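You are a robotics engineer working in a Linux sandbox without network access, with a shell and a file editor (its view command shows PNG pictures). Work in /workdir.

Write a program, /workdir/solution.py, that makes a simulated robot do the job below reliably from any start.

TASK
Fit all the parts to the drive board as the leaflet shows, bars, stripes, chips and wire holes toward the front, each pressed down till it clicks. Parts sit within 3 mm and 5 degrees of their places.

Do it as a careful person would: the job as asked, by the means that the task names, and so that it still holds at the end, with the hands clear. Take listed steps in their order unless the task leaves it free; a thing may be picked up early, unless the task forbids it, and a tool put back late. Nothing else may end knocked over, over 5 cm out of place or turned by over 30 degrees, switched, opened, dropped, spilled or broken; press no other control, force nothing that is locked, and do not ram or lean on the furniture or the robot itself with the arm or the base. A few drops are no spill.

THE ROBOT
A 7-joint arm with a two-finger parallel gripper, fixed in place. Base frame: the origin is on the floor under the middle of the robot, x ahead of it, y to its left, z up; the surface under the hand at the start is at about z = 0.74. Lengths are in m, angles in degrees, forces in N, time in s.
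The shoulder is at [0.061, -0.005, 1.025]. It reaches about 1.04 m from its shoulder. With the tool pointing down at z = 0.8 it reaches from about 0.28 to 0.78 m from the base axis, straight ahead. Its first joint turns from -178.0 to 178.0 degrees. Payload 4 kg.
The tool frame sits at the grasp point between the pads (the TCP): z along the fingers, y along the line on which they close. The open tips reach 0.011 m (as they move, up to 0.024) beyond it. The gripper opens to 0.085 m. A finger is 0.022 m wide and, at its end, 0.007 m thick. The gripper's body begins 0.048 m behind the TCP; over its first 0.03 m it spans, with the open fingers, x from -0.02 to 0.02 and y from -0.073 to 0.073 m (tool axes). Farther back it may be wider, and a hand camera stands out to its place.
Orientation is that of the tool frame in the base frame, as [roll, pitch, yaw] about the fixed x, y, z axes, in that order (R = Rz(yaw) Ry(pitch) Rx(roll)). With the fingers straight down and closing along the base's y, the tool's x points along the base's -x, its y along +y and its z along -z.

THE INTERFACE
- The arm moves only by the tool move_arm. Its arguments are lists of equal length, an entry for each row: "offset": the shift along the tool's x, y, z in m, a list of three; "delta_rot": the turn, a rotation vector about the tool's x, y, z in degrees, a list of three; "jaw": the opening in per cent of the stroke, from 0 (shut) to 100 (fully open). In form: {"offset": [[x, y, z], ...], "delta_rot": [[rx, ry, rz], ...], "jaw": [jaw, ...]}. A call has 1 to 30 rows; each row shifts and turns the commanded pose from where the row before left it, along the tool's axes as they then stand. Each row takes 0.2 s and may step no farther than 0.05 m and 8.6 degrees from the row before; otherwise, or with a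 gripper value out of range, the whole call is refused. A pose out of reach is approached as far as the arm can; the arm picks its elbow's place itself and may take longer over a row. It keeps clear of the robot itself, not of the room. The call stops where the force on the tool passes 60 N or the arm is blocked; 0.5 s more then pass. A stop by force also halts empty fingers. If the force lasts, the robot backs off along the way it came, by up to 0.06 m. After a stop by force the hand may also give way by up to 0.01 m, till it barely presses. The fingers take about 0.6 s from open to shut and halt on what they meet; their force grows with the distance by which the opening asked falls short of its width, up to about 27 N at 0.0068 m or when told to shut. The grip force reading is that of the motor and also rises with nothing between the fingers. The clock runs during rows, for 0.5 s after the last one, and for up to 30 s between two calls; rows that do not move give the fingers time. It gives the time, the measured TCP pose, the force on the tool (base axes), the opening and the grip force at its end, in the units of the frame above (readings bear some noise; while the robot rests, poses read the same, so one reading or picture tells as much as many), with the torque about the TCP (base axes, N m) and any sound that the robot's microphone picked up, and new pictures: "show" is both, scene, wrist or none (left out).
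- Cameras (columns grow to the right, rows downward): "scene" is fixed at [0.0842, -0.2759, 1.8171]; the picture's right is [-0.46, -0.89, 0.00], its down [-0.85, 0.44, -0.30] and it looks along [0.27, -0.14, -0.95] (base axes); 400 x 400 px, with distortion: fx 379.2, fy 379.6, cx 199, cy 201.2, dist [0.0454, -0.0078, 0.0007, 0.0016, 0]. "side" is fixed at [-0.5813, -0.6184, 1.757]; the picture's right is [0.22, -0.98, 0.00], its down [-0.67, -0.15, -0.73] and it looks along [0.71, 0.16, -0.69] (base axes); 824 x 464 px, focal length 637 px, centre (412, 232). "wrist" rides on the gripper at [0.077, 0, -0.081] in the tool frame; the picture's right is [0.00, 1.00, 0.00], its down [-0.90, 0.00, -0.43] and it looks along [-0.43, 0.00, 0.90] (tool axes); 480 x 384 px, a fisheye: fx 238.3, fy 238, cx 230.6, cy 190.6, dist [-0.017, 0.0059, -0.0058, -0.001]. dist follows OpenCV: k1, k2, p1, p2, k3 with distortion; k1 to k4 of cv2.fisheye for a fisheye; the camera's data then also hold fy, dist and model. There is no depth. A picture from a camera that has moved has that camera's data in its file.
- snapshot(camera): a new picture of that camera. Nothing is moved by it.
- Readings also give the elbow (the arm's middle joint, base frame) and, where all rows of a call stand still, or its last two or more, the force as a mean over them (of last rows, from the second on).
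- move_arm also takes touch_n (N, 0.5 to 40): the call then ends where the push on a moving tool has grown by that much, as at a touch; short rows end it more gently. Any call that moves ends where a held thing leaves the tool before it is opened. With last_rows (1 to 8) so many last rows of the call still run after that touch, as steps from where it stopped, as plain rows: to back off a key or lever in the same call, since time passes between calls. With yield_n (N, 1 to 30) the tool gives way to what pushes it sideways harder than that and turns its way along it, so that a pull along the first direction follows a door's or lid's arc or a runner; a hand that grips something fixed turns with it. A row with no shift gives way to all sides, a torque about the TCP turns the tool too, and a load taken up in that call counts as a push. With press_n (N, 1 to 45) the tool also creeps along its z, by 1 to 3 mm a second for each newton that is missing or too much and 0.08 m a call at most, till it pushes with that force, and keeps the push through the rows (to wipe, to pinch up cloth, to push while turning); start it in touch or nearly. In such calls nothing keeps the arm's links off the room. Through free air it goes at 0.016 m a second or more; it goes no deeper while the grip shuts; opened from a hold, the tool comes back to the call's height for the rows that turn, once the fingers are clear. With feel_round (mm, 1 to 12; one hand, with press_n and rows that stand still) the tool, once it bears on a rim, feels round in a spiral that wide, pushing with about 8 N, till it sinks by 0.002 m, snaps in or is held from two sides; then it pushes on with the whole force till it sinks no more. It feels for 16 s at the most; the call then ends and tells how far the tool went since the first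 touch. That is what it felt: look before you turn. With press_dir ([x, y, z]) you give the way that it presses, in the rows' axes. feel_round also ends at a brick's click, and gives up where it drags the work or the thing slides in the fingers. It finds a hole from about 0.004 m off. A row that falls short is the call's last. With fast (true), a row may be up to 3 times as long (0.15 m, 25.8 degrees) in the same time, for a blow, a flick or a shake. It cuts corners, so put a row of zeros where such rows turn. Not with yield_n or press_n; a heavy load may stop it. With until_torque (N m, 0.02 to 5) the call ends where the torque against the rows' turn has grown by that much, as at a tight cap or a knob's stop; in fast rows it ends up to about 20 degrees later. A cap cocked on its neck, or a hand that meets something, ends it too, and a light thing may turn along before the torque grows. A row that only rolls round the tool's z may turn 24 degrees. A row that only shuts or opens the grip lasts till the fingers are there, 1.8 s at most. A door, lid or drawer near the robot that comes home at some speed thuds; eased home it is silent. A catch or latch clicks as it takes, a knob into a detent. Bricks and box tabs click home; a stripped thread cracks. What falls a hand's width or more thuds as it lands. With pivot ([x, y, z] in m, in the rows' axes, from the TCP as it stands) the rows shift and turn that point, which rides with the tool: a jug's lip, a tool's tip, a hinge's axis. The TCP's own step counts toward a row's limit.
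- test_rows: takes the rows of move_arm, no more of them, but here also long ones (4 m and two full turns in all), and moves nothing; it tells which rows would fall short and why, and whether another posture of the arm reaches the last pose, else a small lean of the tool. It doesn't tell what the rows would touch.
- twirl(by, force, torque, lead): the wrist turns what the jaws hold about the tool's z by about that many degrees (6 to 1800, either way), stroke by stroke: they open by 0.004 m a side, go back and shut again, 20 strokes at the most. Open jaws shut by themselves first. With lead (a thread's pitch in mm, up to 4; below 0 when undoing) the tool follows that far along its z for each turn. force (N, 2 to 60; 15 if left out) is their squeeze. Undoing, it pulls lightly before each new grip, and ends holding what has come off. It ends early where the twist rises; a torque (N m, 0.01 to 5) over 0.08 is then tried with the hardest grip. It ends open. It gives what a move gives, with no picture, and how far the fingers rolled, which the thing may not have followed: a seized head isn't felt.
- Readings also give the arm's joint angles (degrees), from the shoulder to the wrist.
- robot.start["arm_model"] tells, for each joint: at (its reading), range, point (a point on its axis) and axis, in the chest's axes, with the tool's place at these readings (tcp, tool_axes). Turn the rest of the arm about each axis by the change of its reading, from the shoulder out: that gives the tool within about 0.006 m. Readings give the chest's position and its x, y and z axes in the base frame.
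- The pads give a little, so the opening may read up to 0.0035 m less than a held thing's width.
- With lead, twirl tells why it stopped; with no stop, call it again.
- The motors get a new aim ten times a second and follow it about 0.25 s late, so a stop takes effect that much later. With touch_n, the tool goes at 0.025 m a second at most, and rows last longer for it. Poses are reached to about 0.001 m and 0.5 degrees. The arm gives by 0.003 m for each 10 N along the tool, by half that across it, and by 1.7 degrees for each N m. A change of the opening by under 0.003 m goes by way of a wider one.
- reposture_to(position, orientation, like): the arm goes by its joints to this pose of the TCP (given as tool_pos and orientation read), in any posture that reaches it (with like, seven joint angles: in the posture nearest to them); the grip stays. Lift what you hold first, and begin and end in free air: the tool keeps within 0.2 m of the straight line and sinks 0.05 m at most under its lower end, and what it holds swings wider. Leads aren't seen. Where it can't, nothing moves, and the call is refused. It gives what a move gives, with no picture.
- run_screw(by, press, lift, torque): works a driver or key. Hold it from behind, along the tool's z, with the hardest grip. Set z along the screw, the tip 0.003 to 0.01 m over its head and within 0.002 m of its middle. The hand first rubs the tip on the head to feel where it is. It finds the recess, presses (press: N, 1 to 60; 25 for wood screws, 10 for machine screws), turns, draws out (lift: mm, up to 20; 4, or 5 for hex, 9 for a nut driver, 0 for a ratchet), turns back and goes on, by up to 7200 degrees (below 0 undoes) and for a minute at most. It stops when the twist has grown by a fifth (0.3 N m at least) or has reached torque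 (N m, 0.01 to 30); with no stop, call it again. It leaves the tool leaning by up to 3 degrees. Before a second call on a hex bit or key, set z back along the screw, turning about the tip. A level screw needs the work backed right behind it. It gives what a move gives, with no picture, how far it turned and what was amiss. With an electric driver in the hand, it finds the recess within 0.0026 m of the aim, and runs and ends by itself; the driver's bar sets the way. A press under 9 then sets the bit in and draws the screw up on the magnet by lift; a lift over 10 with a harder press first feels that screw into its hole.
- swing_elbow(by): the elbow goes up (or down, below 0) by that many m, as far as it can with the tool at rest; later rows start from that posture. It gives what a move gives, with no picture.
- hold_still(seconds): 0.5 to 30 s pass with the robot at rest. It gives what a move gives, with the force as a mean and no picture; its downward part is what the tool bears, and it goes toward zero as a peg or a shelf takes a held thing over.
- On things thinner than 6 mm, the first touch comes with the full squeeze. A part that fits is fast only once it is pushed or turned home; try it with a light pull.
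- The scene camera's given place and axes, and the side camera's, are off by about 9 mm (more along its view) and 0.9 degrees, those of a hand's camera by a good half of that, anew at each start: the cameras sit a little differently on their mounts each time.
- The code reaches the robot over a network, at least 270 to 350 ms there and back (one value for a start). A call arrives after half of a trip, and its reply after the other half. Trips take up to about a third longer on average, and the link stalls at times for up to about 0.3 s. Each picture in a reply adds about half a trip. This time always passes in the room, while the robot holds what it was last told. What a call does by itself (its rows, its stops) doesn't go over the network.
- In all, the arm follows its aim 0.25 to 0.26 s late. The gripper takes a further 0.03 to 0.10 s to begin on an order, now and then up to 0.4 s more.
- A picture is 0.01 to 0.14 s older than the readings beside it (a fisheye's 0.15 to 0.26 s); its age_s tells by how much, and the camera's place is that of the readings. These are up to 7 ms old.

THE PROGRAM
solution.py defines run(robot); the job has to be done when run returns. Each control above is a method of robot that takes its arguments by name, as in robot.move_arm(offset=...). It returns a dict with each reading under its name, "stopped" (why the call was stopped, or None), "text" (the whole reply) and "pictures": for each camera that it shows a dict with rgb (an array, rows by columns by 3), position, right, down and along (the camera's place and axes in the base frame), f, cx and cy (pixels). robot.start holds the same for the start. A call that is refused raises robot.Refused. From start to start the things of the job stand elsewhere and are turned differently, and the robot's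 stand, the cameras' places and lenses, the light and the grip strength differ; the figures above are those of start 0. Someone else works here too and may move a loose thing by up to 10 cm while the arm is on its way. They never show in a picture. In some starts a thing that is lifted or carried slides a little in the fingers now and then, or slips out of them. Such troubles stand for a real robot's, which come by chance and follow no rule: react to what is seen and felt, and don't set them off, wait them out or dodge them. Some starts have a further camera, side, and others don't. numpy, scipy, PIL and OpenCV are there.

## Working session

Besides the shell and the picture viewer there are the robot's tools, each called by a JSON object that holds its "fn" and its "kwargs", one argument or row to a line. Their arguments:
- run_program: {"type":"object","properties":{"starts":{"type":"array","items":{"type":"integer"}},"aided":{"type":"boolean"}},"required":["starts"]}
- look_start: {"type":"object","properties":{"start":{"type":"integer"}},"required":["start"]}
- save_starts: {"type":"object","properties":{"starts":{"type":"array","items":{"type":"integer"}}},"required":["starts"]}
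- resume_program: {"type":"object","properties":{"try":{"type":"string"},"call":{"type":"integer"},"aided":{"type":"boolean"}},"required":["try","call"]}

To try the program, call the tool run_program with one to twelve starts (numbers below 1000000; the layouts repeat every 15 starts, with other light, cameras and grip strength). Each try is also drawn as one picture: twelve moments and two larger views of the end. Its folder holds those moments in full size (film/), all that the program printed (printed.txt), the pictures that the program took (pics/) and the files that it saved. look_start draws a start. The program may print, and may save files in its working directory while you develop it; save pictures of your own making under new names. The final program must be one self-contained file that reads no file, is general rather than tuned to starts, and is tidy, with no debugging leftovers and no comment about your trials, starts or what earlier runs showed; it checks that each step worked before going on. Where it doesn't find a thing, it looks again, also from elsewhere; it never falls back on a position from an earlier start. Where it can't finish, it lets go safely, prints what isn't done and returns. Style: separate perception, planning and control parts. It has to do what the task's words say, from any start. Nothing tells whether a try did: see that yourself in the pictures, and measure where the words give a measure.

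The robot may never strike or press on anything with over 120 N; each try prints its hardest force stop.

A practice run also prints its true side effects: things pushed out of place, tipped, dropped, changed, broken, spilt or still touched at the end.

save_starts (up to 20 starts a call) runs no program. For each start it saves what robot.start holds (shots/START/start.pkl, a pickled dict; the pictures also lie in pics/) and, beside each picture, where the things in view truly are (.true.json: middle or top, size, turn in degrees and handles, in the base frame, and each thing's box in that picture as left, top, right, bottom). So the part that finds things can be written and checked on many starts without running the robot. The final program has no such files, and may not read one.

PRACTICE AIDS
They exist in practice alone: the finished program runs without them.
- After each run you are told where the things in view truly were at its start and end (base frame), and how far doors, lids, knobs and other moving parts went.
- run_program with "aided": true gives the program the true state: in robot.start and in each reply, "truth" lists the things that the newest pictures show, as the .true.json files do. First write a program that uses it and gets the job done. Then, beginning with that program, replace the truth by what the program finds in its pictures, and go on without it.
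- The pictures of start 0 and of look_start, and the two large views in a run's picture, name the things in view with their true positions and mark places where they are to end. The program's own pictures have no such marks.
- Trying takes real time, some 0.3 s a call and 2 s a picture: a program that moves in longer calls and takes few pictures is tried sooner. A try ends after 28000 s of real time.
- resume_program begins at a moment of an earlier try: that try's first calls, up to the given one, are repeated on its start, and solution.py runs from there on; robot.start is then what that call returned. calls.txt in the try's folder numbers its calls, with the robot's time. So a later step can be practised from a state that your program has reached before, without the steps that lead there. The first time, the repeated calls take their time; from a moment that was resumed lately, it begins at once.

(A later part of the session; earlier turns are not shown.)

```bash
cd /workdir && cat dev/src/00_head.py dev/src/10_geometry.py dev/src/20_catalogue.py dev/src/30_views.py
```

```text
"""Fits the nineteen parts of the drive board in the order of its leaflet.

The file has five sections: geometry, the catalogue of things, perception,
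planning and control. Poses are 4 x 4 matrices in the base frame, lengths are
in metres (in the catalogue in millimetres) and angles are in degrees.
"""
import functools
import itertools
from dataclasses import dataclass, field

import cv2
import numpy as np
from scipy import ndimage
from scipy.spatial.transform import Rotation


# =============================================================================
# Geometry
# =============================================================================

MM = 0.001
X, Y, Z = np.eye(3)


def unit(v):
    v = np.asarray(v, float)
    return v / (np.linalg.norm(v, axis=-1, keepdims=True) + 1e-12)


def turn(axis, degrees):
    return Rotation.from_rotvec(unit(axis) * np.radians(degrees)).as_matrix()


def rotvec(matrix):
    return Rotation.from_matrix(matrix).as_rotvec(degrees=True)


def frame(rotation=None, origin=(0, 0, 0)):
    pose = np.eye(4)
    if rotation is not None:
        pose[:3, :3] = rotation
    pose[:3, 3] = origin
    return pose


def inverse(pose):
    return frame(pose[:3, :3].T, -pose[:3, 3] @ pose[:3, :3])


def carry(pose, points):
    """The points, given in the pose's own axes, in the outer frame."""
    return np.asarray(points) @ pose[:3, :3].T + pose[:3, 3]


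def shifted(pose, by):
    return frame(pose[:3, :3], pose[:3, 3] + by)


def nudged(pose, twist, about):
    """The pose moved by a twist (shift, rotation vector in radians) about a point."""
    rotation = Rotation.from_rotvec(twist[3:]).as_matrix()
    return frame(rotation @ pose[:3, :3], about + rotation @ (pose[:3, 3] - about) + twist[:3])


def between(start, end, share):
    rotation = Rotation.from_rotvec(share * rotvec(start[:3, :3].T @ end[:3, :3]), degrees=True)
    return frame(start[:3, :3] @ rotation.as_matrix(), start[:3, 3] + share * (end[:3, 3] - start[:3, 3]))


def apart(a, b):
    """The distance and the angle between two poses."""
    return np.linalg.norm(a[:3, 3] - b[:3, 3]), np.linalg.norm(rotvec(a[:3, :3].T @ b[:3, :3]))


def heading(v):
    return np.degrees(np.arctan2(v[1], v[0]))


def angle_between(a, b):
    return np.degrees(np.arccos(np.clip(unit(a) @ unit(b), -1, 1)))


def sphere_points(count):
    index = np.arange(count) + 0.5
    z = 1 - 2 * index / count
    around = np.pi * (1 + 5 ** 0.5) * index
    return np.stack([np.sqrt(1 - z * z) * np.cos(around), np.sqrt(1 - z * z) * np.sin(around), z], 1)


class Solid:
    """A convex prism of one material; a mark is a solid of which only one face counts."""

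    def __init__(self, outline, low, high, material, axis=2, smooth=False, mark=None):
        self.material, self.smooth, self.mark = material, smooth, mark
        count = len(outline)
        rings = [np.roll(np.c_[outline, np.full(count, level)], axis + 1, 1) * MM for level in (low, high)]
        self.corners = np.vstack(rings)
        ring = np.arange(count)
        after = (ring + 1) % count
        self.faces = [[i, j, j + count, i + count] for i, j in zip(ring, after)]
        self.faces += [list(ring[::-1]), list(ring + count)]
        first = np.array([self.corners[face[:3]] for face in self.faces])
        self.normals = unit(np.cross(first[:, 1] - first[:, 0], first[:, 2] - first[:, 1]) / MM ** 2)
        self.offsets = np.sum(self.normals * first[:, 0], 1)
        self.edges = [(i, j, i, count, False) for i, j in zip(ring, after)]
        self.edges += [(i + count, j + count, i, count + 1, False) for i, j in zip(ring, after)]
        self.edges += [(j, j + count, i, j, smooth) for i, j in zip(ring, after)]

    def depth_inside(self, points):
        return -(points @ self.normals.T - self.offsets).max(-1)

    def entry(self, origins, directions, shrink=0.0):
        """How far each ray runs till it enters (infinity for a miss), and by which face."""
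        slope = directions @ self.normals.T
        room = self.offsets - shrink - origins @ self.normals.T
        reach = room / np.where(np.abs(slope) < 1e-9, 1e-9, slope)
        inward = np.where(slope <= -1e-9, reach, -np.inf)
        near = inward.max(-1)
        far = np.where(slope <= -1e-9, np.inf, reach).min(-1)
        return np.where((near < far) & (far > 0), near, np.inf), inward.argmax(-1)


def span(size):
    return (-size / 2, size / 2) if np.isscalar(size) else size


def box(x, y, z, material, at=(0, 0), mark=None):
    """A box from ranges (low, high), or from sizes about the middle."""
    (x0, x1), (y0, y1) = np.add(span(x), at[0]), np.add(span(y), at[1])
    return Solid([(x0, y0), (x1, y0), (x1, y1), (x0, y1)], *span(z), material, mark=mark)


def rod(radius, along, material, at=(0, 0), axis=2, sides=24, mark=None):
    around = (np.arange(sides) + 0.5) * 2 * np.pi / sides
    outline = radius * np.stack([np.cos(around), np.sin(around)], 1) + at
    return Solid(outline, *span(along), material, axis, smooth=True, mark=mark)


class Shape:
    """A rigid thing made of solids, with points along its edges and on its faces."""

    def __init__(self, solids, spacing=1.5):
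        self.solids = solids
        self.bodies = [solid for solid in solids if solid.mark is None]
        self.corners = np.vstack([solid.corners for solid in self.bodies])
        self.low, self.high = self.corners.min(0), self.corners.max(0)
        self.middle = (self.low + self.high) / 2
        self.radius = np.linalg.norm(self.corners - self.middle, axis=1).max()
        self.materials = sorted({solid.material for solid in solids})
        self.spacing = spacing * MM

    def blocks(self, points, toward, shrink=0.1 * MM):
        """Whether the shape stands in the rays that start at the points."""
        hidden = np.zeros(np.broadcast_shapes(np.shape(points), np.shape(toward))[:-1], bool)
        for solid in self.bodies:
            hidden |= np.isfinite(solid.entry(points, toward, shrink)[0])
        return hidden

    def cast(self, origin, directions):
        """The distance to the first solid on each ray, that solid's index and its normal."""
        distance = np.full(len(directions), np.inf)
        index = np.full(len(directions), -1)
        normal = np.zeros((len(directions), 3))
        for number, solid in enumerate(self.solids):
            centre = solid.corners.mean(0) - origin
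            size = np.linalg.norm(solid.corners - solid.corners.mean(0), axis=1).max()
            near = np.flatnonzero(centre @ centre - (directions @ centre) ** 2 < size ** 2)
            reach, face = solid.entry(origin, directions[near])
            first = (reach < distance[near]) & (reach > 0)
            near = near[first]
            distance[near], index[near], normal[near] = reach[first], number, solid.normals[face[first]]
        return distance, index, normal

    def edges(self):
        """Points on the edges: place, direction, the two faces' normals, smoothness, solid."""
        rows = []
        for number, solid in enumerate(self.solids):
            for i, j, a, b, smooth in solid.edges:
                normals = solid.normals[[a, b]]
                if solid.mark is not None and (normals @ solid.mark).max() < 0.9:
                    continue
                start, line = solid.corners[i], solid.corners[j] - solid.corners[i]
                length = np.linalg.norm(line)
                if length < 1.2 * MM:
                    continue
                margin = 0 if solid.smooth and not smooth else min(0.7 * MM / length, 0.4)
                count = max(1, round(length * (1 - 2 * margin) / self.spacing))
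                for share in margin + (1 - 2 * margin) * (np.arange(count) + 0.5) / count:
                    rows.append((start + share * line, line / length, *normals, smooth, number))
        return [np.array(column) for column in zip(*rows)]

    def surface(self, spacing):
        """Points on the outer faces: place, normal, area and index of the material."""
        rows = []
        for solid in self.solids:
            for face, normal in zip(solid.faces, solid.normals):
                if solid.mark is not None and normal @ solid.mark < 0.9:
                    continue
                points, area = face_points(solid.corners[face], spacing)
                free = np.ones(len(points), bool)
                for other in self.solids:
                    if other is not solid:
                        free &= other.depth_inside(points + normal * 0.02 * MM) < 0
                rows += [(point, normal, area, self.materials.index(solid.material)) for point in points[free]]
        return [np.array(column) for column in zip(*rows)]


def face_points(corners, spacing):
    """Evenly spread points on a rectangle or a regular polygon, and the area of each."""
    if len(corners) == 4:
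        u, v = corners[1] - corners[0], corners[3] - corners[0]
        counts = [max(1, round(np.linalg.norm(side) / spacing)) for side in (u, v)]
        a, b = np.meshgrid(*[(np.arange(count) + 0.5) / count for count in counts])
        points = corners[0] + a.reshape(-1, 1) * u + b.reshape(-1, 1) * v
        return points, np.linalg.norm(np.cross(u, v)) / len(points)
    centre = corners.mean(0)
    u = corners[0] - centre
    v = np.cross(unit(np.cross(u, corners[1] - centre)), u)
    area = np.pi * u @ u
    count = max(1, round(area / spacing ** 2))
    index = np.arange(count)
    radius, around = np.sqrt((index + 0.5 * (count > 1)) / count), index * 2.39996
    return centre + np.outer(radius * np.cos(around), u) + np.outer(radius * np.sin(around), v), area / count


def finger_reach(opening):
    return -0.033 + np.sqrt(0.0575 ** 2 - (opening / 2 - 0.0055) ** 2)

@functools.lru_cache(64)
def hand_shape(opening):
    half, tip = opening / 2 / MM, finger_reach(opening) / MM
    solids = [box(40, 146, (-90, -48), "black")]
    for s in (-1, 1):
        solids.append(box(22, sorted((s * half, s * (half + 7.5))), (tip - 38, tip), "black"))
        solids.append(box(36, sorted((s * (half - 2), s * (half + 30))), (-48, tip - 36), "black"))
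    return Shape(solids)

# =============================================================================
# Perception: pictures and edges
# =============================================================================


class View:
    """A picture with its camera; pose holds the axes right, down and along."""

    def __init__(self, picture, tool=None, opening=None):
        self.rgb = np.asarray(picture["rgb"], np.float32)
        axes = np.stack([picture["right"], picture["down"], picture["along"]], 1)
        self.given = frame(Rotation.from_matrix(axes).as_matrix(), picture["position"])
        self.pose = self.given
        self.focal = np.array([picture["f"], picture.get("fy", picture["f"])])
        self.centre = np.array([picture["cx"], picture["cy"]])
        self.dist = np.asarray(picture.get("dist", np.zeros(5)), float)
        self.fisheye = picture.get("model") == "fisheye"
        self.tool, self.opening = tool, opening

    @property
    def eye(self):
        return self.pose[:3, 3]

    def project(self, points):
        """Pixels (column, row) of points; far outside the picture for those not in front."""
        x, y, z = np.moveaxis((points - self.eye) @ self.pose[:3, :3], -1, 0)
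        k = self.dist
        if self.fisheye:
            radius = np.hypot(x, y) + 1e-12
            angle = np.arctan2(radius, z)
            a2 = np.minimum(angle, 1.3) ** 2
            scale = angle * (1 + a2 * (k[0] + a2 * (k[1] + a2 * (k[2] + a2 * k[3])))) / radius
            x, y = x * scale, y * scale
        else:
            x, y = np.clip(x / np.maximum(z, 1e-6), -2, 2), np.clip(y / np.maximum(z, 1e-6), -2, 2)
            r2 = x * x + y * y
            scale = 1 + r2 * (k[0] + r2 * (k[1] + r2 * k[4]))
            x, y = (x * scale + 2 * k[2] * x * y + k[3] * (r2 + 2 * x * x),
                    y * scale + 2 * k[3] * x * y + k[2] * (r2 + 2 * y * y))
        return np.stack([x, y], -1) * self.focal + self.centre

    def rays(self, pixels):
        matrix = np.array([[self.focal[0], 0, self.centre[0]], [0, self.focal[1], self.centre[1]], [0, 0, 1]])
        undistort = cv2.fisheye.undistortPoints if self.fisheye else cv2.undistortPoints
        flat = undistort(np.reshape(pixels, (-1, 1, 2)).astype(float), matrix, self.dist)[:, 0]
        return (unit(np.c_[flat, np.ones(len(flat))]) @ self.pose[:3, :3].T).reshape(*np.shape(pixels)[:-1], 3)

    def contains(self, pixels, margin=2):
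        rows, columns = self.rgb.shape[:2]
        inside = (pixels >= margin).all(-1) & (pixels <= np.array([columns, rows]) - 1 - margin).all(-1)
        if self.fisheye:
            inside &= np.linalg.norm((pixels - self.centre) / self.focal, axis=-1) < 1.0
        return inside

    def shows(self, points):
        """Whether points lie in the picture and not behind the hand."""
        visible = self.contains(self.project(points))
        if self.tool is not None:
            to_tool = inverse(self.tool)
            local = carry(to_tool, points[visible])
            visible[visible] = ~hand_shape(round(self.opening, 4)).blocks(
                local, unit(carry(to_tool, self.eye) - local), shrink=-0.8 * MM)
        return visible

    def sample(self, pixels, image=None):
        """The picture (or another of its size) at pixels given as rows x columns x 2."""
        pixels = pixels.astype(np.float32)
        return cv2.remap(self.rgb if image is None else image, pixels[..., 0], pixels[..., 1],
                         cv2.INTER_CUBIC, borderMode=cv2.BORDER_REPLICATE)


@dataclass
class EdgeMatches:
    """For points on a shape's edges: how far along `across` the picture has the edge."""
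    points: np.ndarray
    across: np.ndarray
    offset: np.ndarray
    pixel: np.ndarray
    strength: np.ndarray
    outline: np.ndarray
    index: np.ndarray

    def rows(self, about):
        """How each offset changes with a twist of the shape about a point."""
        return np.c_[self.across, np.cross(self.points - about, self.across)]

    def weights(self, scale, offset=None):
        """Robust weights (1 / m^2), with the scale of outliers in pixels."""
        miss = (self.offset if offset is None else offset) / self.pixel
        return self.strength / (1 + (miss / scale) ** 2) ** 2 / (0.5 * self.pixel) ** 2


def visible_edges(view, shape, pose, others=()):
    """The indices of the edge points that the view shows, and which are on the outline."""
    points, _, first, second, smooth, _ = shape.edges
    toward = unit(carry(inverse(pose), view.eye) - points)
    a, b = np.sum(first * toward, 1), np.sum(second * toward, 1)
    marks = np.array([solid.mark is not None for solid in shape.solids])[shape.edges[5]]
    outline = (a * b < 0) & ~marks
    crease = (np.minimum(a, b) > 0.2) & ~smooth & ~marks
    facing = np.zeros(len(points), bool)
    for number in np.unique(shape.edges[5][marks]):
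        mine = shape.edges[5] == number
        facing[mine] = toward[mine] @ shape.solids[number].mark > 0.3
    index = np.flatnonzero(outline | crease | facing)
    index = index[~shape.blocks(points[index], toward[index])]
    index = index[view.shows(carry(pose, points[index]))]
    for other, other_pose in others:
        to_other = inverse(other_pose)
        local = carry(to_other @ pose, points[index])
        index = index[~other.blocks(local, unit(carry(to_other, view.eye) - local))]
    return index, outline[index]


def match_edges(view, shape, pose, reach, seen):
    """Looks across each visible edge, up to reach pixels, for the step in colour."""
    index, outline = seen
    points = carry(pose, shape.edges[0][index])
    along = shape.edges[1][index] @ pose[:3, :3].T
    sight = points - view.eye
    across = np.cross(along, unit(sight))
    slant = np.linalg.norm(across, axis=1)
    across = unit(across)
    outward = (shape.edges[2][index] + shape.edges[3][index]) @ pose[:3, :3].T
    across *= np.where(np.sum(across * outward, 1) < 0, -1, 1)[:, None]
    pixel = np.linalg.norm(sight, axis=1) / view.focal[0]
    if not len(index):
        return EdgeMatches(points, across, pixel, pixel, pixel, outline, index)
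    step = 0.25
    steps = np.arange(-reach - 1.5, reach + 1.51, step)
    origin = view.project(points)
    out = view.project(points + across * pixel[:, None]) - origin
    side = unit(view.project(points + along * pixel[:, None]) - origin)
    line = origin[:, None] + steps[:, None] * out[:, None]
    profile = sum(view.sample(line + k * side[:, None]) for k in (-0.8, 0, 0.8)) / 3
    change = ndimage.gaussian_filter1d(profile, 0.45 / step, axis=1, order=1, mode="nearest") / step
    grey = change.mean(-1)
    size = np.sqrt(grey ** 2 + 4 * np.mean((change - grey[..., None]) ** 2, -1))
    contrast = size / (0.035 * profile.mean(-1) + 2.5)
    peak = np.zeros(size.shape, bool)
    peak[:, 1:-1] = (size[:, 1:-1] >= size[:, :-2]) & (size[:, 1:-1] > size[:, 2:])
    peak &= np.abs(steps) <= reach
    merit = peak * np.minimum(contrast, 3) * np.exp(-(steps / reach) ** 2)
    best = np.clip(merit.argmax(1), 1, len(steps) - 2)
    row = np.arange(len(best))
    before, top, after = (size[row, best + k] for k in (-1, 0, 1))
    place = steps[best] + step * np.clip(0.5 * (before - after) / np.minimum(before - 2 * top + after, -1e-6), -1, 1)
    strength = np.clip(contrast[row, best] - 0.4, 0, 1) * (merit[row, best] > 0) * np.clip(slant * 1.3, 0, 1)
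    return EdgeMatches(points, across, place * pixel, pixel, strength, outline, index)
```

```bash
cd /workdir && cat dev/base.py dev/camu.py dev/mont.py dev/crop.py dev/ex1.py
```

```text
import numpy as np, cv2, pickle
from scipy.spatial.transform import Rotation as Rot
def rpy(o): return Rot.from_euler('xyz',o,degrees=True).as_matrix()
def Rz(a): return Rot.from_euler('z',a,degrees=True).as_matrix()
def Rx(a): return Rot.from_euler('x',a,degrees=True).as_matrix()
def Ry(a): return Rot.from_euler('y',a,degrees=True).as_matrix()
VERB=False
DOWN=np.diag([-1.,1,-1])
CAMP=np.array([0.077,0,-0.081]); CAMR=np.array([[0,1,0],[-0.903,0,-0.43],[-0.43,0,0.903]]).T
class Arm:
    def __init__(s,robot):
        s.r=robot; s.last=robot.start; s.p=np.array(s.last['tool_pos']); s.R=rpy(s.last['orientation']); s.jaw=100; s.log=[]
    def rows(s,p,R,step=0.045,rstep=8,p0=None,R0=None):
        p0=s.p if p0 is None else p0; R0=s.R if R0 is None else R0
        rv=Rot.from_matrix(R0.T@R).as_rotvec(degrees=True)
        n=max(1,int(np.ceil(max(np.linalg.norm(p-p0)/step,np.linalg.norm(rv)/rstep))))
        off=[];dr=[];Rc=R0
        for i in range(n):
            off.append((Rc.T@(p-p0)/n).tolist()); dr.append((rv/n).tolist())
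            Rc=Rc@Rot.from_rotvec(rv/n,degrees=True).as_matrix()
        return off,dr
    def go(s,p,R=None,jaw=None,show=None,step=0.045,rest=0,**kw):
        p=np.array(p,float); R=s.R if R is None else R
        if jaw is not None: s.jaw=jaw
        off,dr=s.rows(p,R,step)
        off+=[[0,0,0]]*rest; dr+=[[0,0,0]]*rest
        while off:
            o,d=off[:30],dr[:30]; off,dr=off[30:],dr[30:]
            a=dict(kw)
            if show and not off: a['show']=show
            s.last=s.r.move_arm(offset=o,delta_rot=d,jaw=[s.jaw]*len(o),**a)
        s.p,s.R=p,R
        q=np.array(s.last['tool_pos']); e=np.linalg.norm(q-p)
        if s.last['stopped'] or e>0.004 or VERB: print('go',np.round(p,4),'err',np.round((q-p)*1000,1),'rot',np.round(Rot.from_matrix(R.T@rpy(s.last['orientation'])).as_rotvec(degrees=True),2),'F',s.last['force'],'w',s.last['grip_width'],s.last['stopped'],s.last['joint angles'])
        if s.last['stopped'] or e>0.004:
            s.p=q; s.R=rpy(s.last['orientation'])
        if show: s.log.append(s.last)
        return s.last
    def cam(s,c,Rt,**kw):
        return s.go(np.array(c)-Rt@CAMP,Rt,show='wrist',rest=1,**kw)
    def save(s,name='log.pkl'):
        pickle.dump(s.log,open(name,'wb'))
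def look(a,P,d,yaw,tilt,up=8,roll=0):
    R=Rz(yaw)@Rx(roll)@DOWN@Ry(tilt)
    los=R@Ry(-25.5+up)@np.array([0,0,1.])
    c=np.array(P)-los*d
    p=c-R@CAMP
    if np.linalg.norm(p-a.p)>0.05 or Rot.from_matrix(R.T@a.R).magnitude()>0.5:
        a.go([a.p[0],a.p[1],max(a.p[2],0.86)]); a.go([p[0],p[1],max(p[2],0.86)],R)
    return a.cam(c,R)
def tool(cdeg,tilt=0):
    "closing axis (tool y) at heading cdeg"
    return Rz(cdeg-90)@DOWN@Ry(tilt)
def tip(w): return 0.011+np.sqrt(0.0575**2-(w/2-0.0055)**2)-0.044
def brd(x,y,z=0): return np.array([0.558+y/1000,0.0897-x/1000,z])
def pct(w): return float(np.clip(w/0.085*100,0,100))
def fine(a,T,R=None,tol=0.0003,n=5):
    T=np.array(T,float); a.go(T,R)
    for i in range(n):
        e=T-np.array(a.last['tool_pos'])
        if np.linalg.norm(e)<tol: break
        a.go(a.p+e)
def rep(a,s='',ref=np.zeros(3)):
    l=a.last; ex=[t for t in l['text'].split('\n') if not any(t.startswith(k) for k in ('t:','tool_pos','orient','force:','wrist_t','grip','joint','elbow','chest','pictures','truth'))]
    print(s,np.round((np.array(l['tool_pos'])-ref)*1000,1),'cmd',np.round((a.p-ref)*1000,1),'F',l['force'],'T',l['wrist_torque'],'w',l['grip_width'],l['gripper_force'],l['stopped'],ex)
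def truth(a,name,near):
    r=a.r.snapshot(camera='scene'); t=min([t for t in r['truth'] if t['name']==name],key=lambda t:np.linalg.norm(np.array(t['centre'])-near)); print(t); return t
def setjaw(a,w,rest=3): a.go(a.p,jaw=pct(w),rest=rest)
def travel(a,p,R,z=0.88):
    a.go([a.p[0],a.p[1],max(a.p[2],z)]); a.go([p[0],p[1],max(p[2],z)],R)
import numpy as np,cv2
def Rc(c): return np.stack([c['right'],c['down'],c['along']],1)
def ray(c,u,v):
    K=np.array([[c['f'],0,c['cx']],[0,c.get('fy',c['f']),c['cy']],[0,0,1]])
    p=np.array([[[u,v]]],float)
    if c.get('model')=='fisheye': x,y=cv2.fisheye.undistortPoints(p,K,np.array(c['dist'])).ravel()
    else: x,y=cv2.undistortPoints(p,K,np.array(c.get('dist',np.zeros(5)))).ravel()
    r=Rc(c)@np.array([x,y,1]); return r/np.linalg.norm(r)
def tri(obs):
    A=np.zeros((3,3));b=np.zeros(3)
    for c,u,v in obs:
        r=ray(c,u,v);M=np.eye(3)-np.outer(r,r);A+=M;b+=M@c['position']
    return np.linalg.solve(A,b)
def proj(c,P):
    q=(P-c['position'])@Rc(c)
    r=np.hypot(q[...,0],q[...,1])+1e-12; th=np.arctan2(r,q[...,2]);k=c['dist']
    t=th*(1+k[0]*th**2+k[1]*th**4+k[2]*th**6+k[3]*th**8)
    return np.stack([c['f']*q[...,0]/r*t+c['cx'],c['fy']*q[...,1]/r*t+c['cy']],-1)
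import sys,cv2,numpy as np,pickle
def mont(ims,n,out,k=1,rot=False):
    ims=[cv2.resize(i[::-1,::-1] if rot else i,None,fx=k,fy=k,interpolation=cv2.INTER_CUBIC) if k!=1 else (i[::-1,::-1] if rot else i) for i in ims]
    while len(ims)%n: ims.append(np.zeros_like(ims[0]))
    cv2.imwrite(out,np.vstack([np.hstack(ims[i:i+n]) for i in range(0,len(ims),n)])[...,::-1])
import sys; sys.path.insert(0,'dev')
from mont import *; from camu import *
from base import *
def camc(c,h):
    d=dict(c); R=Rc(c); d['position']=c['position']+R@h[:3]; R=R@Rot.from_rotvec(h[3:]).as_matrix()
    d['right'],d['down'],d['along']=R.T; return d
H12=np.r_[np.array([-0.52,1.89,0.62])/1000,np.radians([0.42,0.44,0.25])]
def virt(c,P,half=0.032,n=384):
    z=P-c['position']; d=np.linalg.norm(z); z/=d
    x=np.cross(z,[0,0,1.]); 
    if np.linalg.norm(x)<0.2: x=-c['right']-z*(z@-c['right'])
    x/=np.linalg.norm(x); y=np.cross(z,x)
    g=np.linspace(-half,half,n); X,Y=np.meshgrid(g,g)
    uv=proj(c,P+X[...,None]*x+Y[...,None]*y).astype(np.float32)
    return cv2.remap(c['rgb'],uv[...,0],uv[...,1],cv2.INTER_CUBIC)
T=dict(rcap=(0.4216,-0.280,0.765),trafo=(0.458,-0.2276,0.76),film=(0.54,-0.359,0.747),relayL=(0.657,-0.348,0.751),sink=(0.73,-0.2,0.755),card=(0.605,-0.144,0.774),
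      fuse=(0.397,0.055,0.744),ind=(0.406,0.121,0.759),x4=(0.385,0.289,0.752),relay=(0.505,0.499,0.756),power=(0.558,0.273,0.753),x3=(0.685,-0.005,0.75))
if __name__=='__main__':
    L=pickle.load(open('runs/006_start12/log.pkl','rb'))
    for f,names in [('a',list(T)[:4]),('b',list(T)[4:8]),('c',list(T)[8:])]:
        ims=[]
        for n in names:
            r=[virt(camc(l['pictures']['wrist'],H12),np.array(T[n]),0.04 if n in('trafo','sink','rcap') else 0.03) for l in L if l['tag']==n]
            ims+=r+[r[0]*0]*(5-len(r))
        mont(ims,5,f'v/{f}.png')
def run(robot):
    a=Arm(robot)
    c=np.array([0.505,0.499,0.755+tip(0.022)])
    setjaw(a,0.04)
    travel(a,c,tool(5)); fine(a,c+[0,0,0.03]); fine(a,c); setjaw(a,0); rep(a,'g1'); setjaw(a,0.04)
    a.go(c+[0,0,0.03]); a.go(c+[0,0,0.03],tool(-85)); fine(a,c); setjaw(a,0); rep(a,'g2')
    a.go(c+[0,0,0.03],show='wrist',rest=1)
    S=brd(-108,-5,c[2]+0.0333)
    travel(a,S,tool(-170)); a.go([S[0],S[1],0.88],tool(-270)); fine(a,S+[0,0,0.003]); a.go(a.p,show='wrist')
    for d in [(0,3),(0,2),(0,1.5),(0,1),(2,0),(1.5,0),(1,0),(0,0)]:
        fine(a,S+[d[0]/1000,d[1]/1000,0.002]); rep(a,str(d),S)
        for k in range(4):
            a.go(a.p-[0,0,0.0018],rest=2); rep(a,'   ',S)
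            if a.last['force'][2]>9: break
        a.go(a.p+[0,0,0.008])
    fine(a,S+[0,0,0.001])
    for k in range(16):
        a.go(a.p-[0,0,0.001],rest=2); rep(a,'   ',S)
        if a.last['force'][2]>40: break
    a.go(a.p,show='wrist')
    print(a.last['text'])
    for k in range(9):
        a.go(a.p+[0,0,0.002],rest=2); rep(a,' up',S)
    setjaw(a,0.035); a.go(a.p+[0,0,0.05],show='wrist')
    a.save()
```

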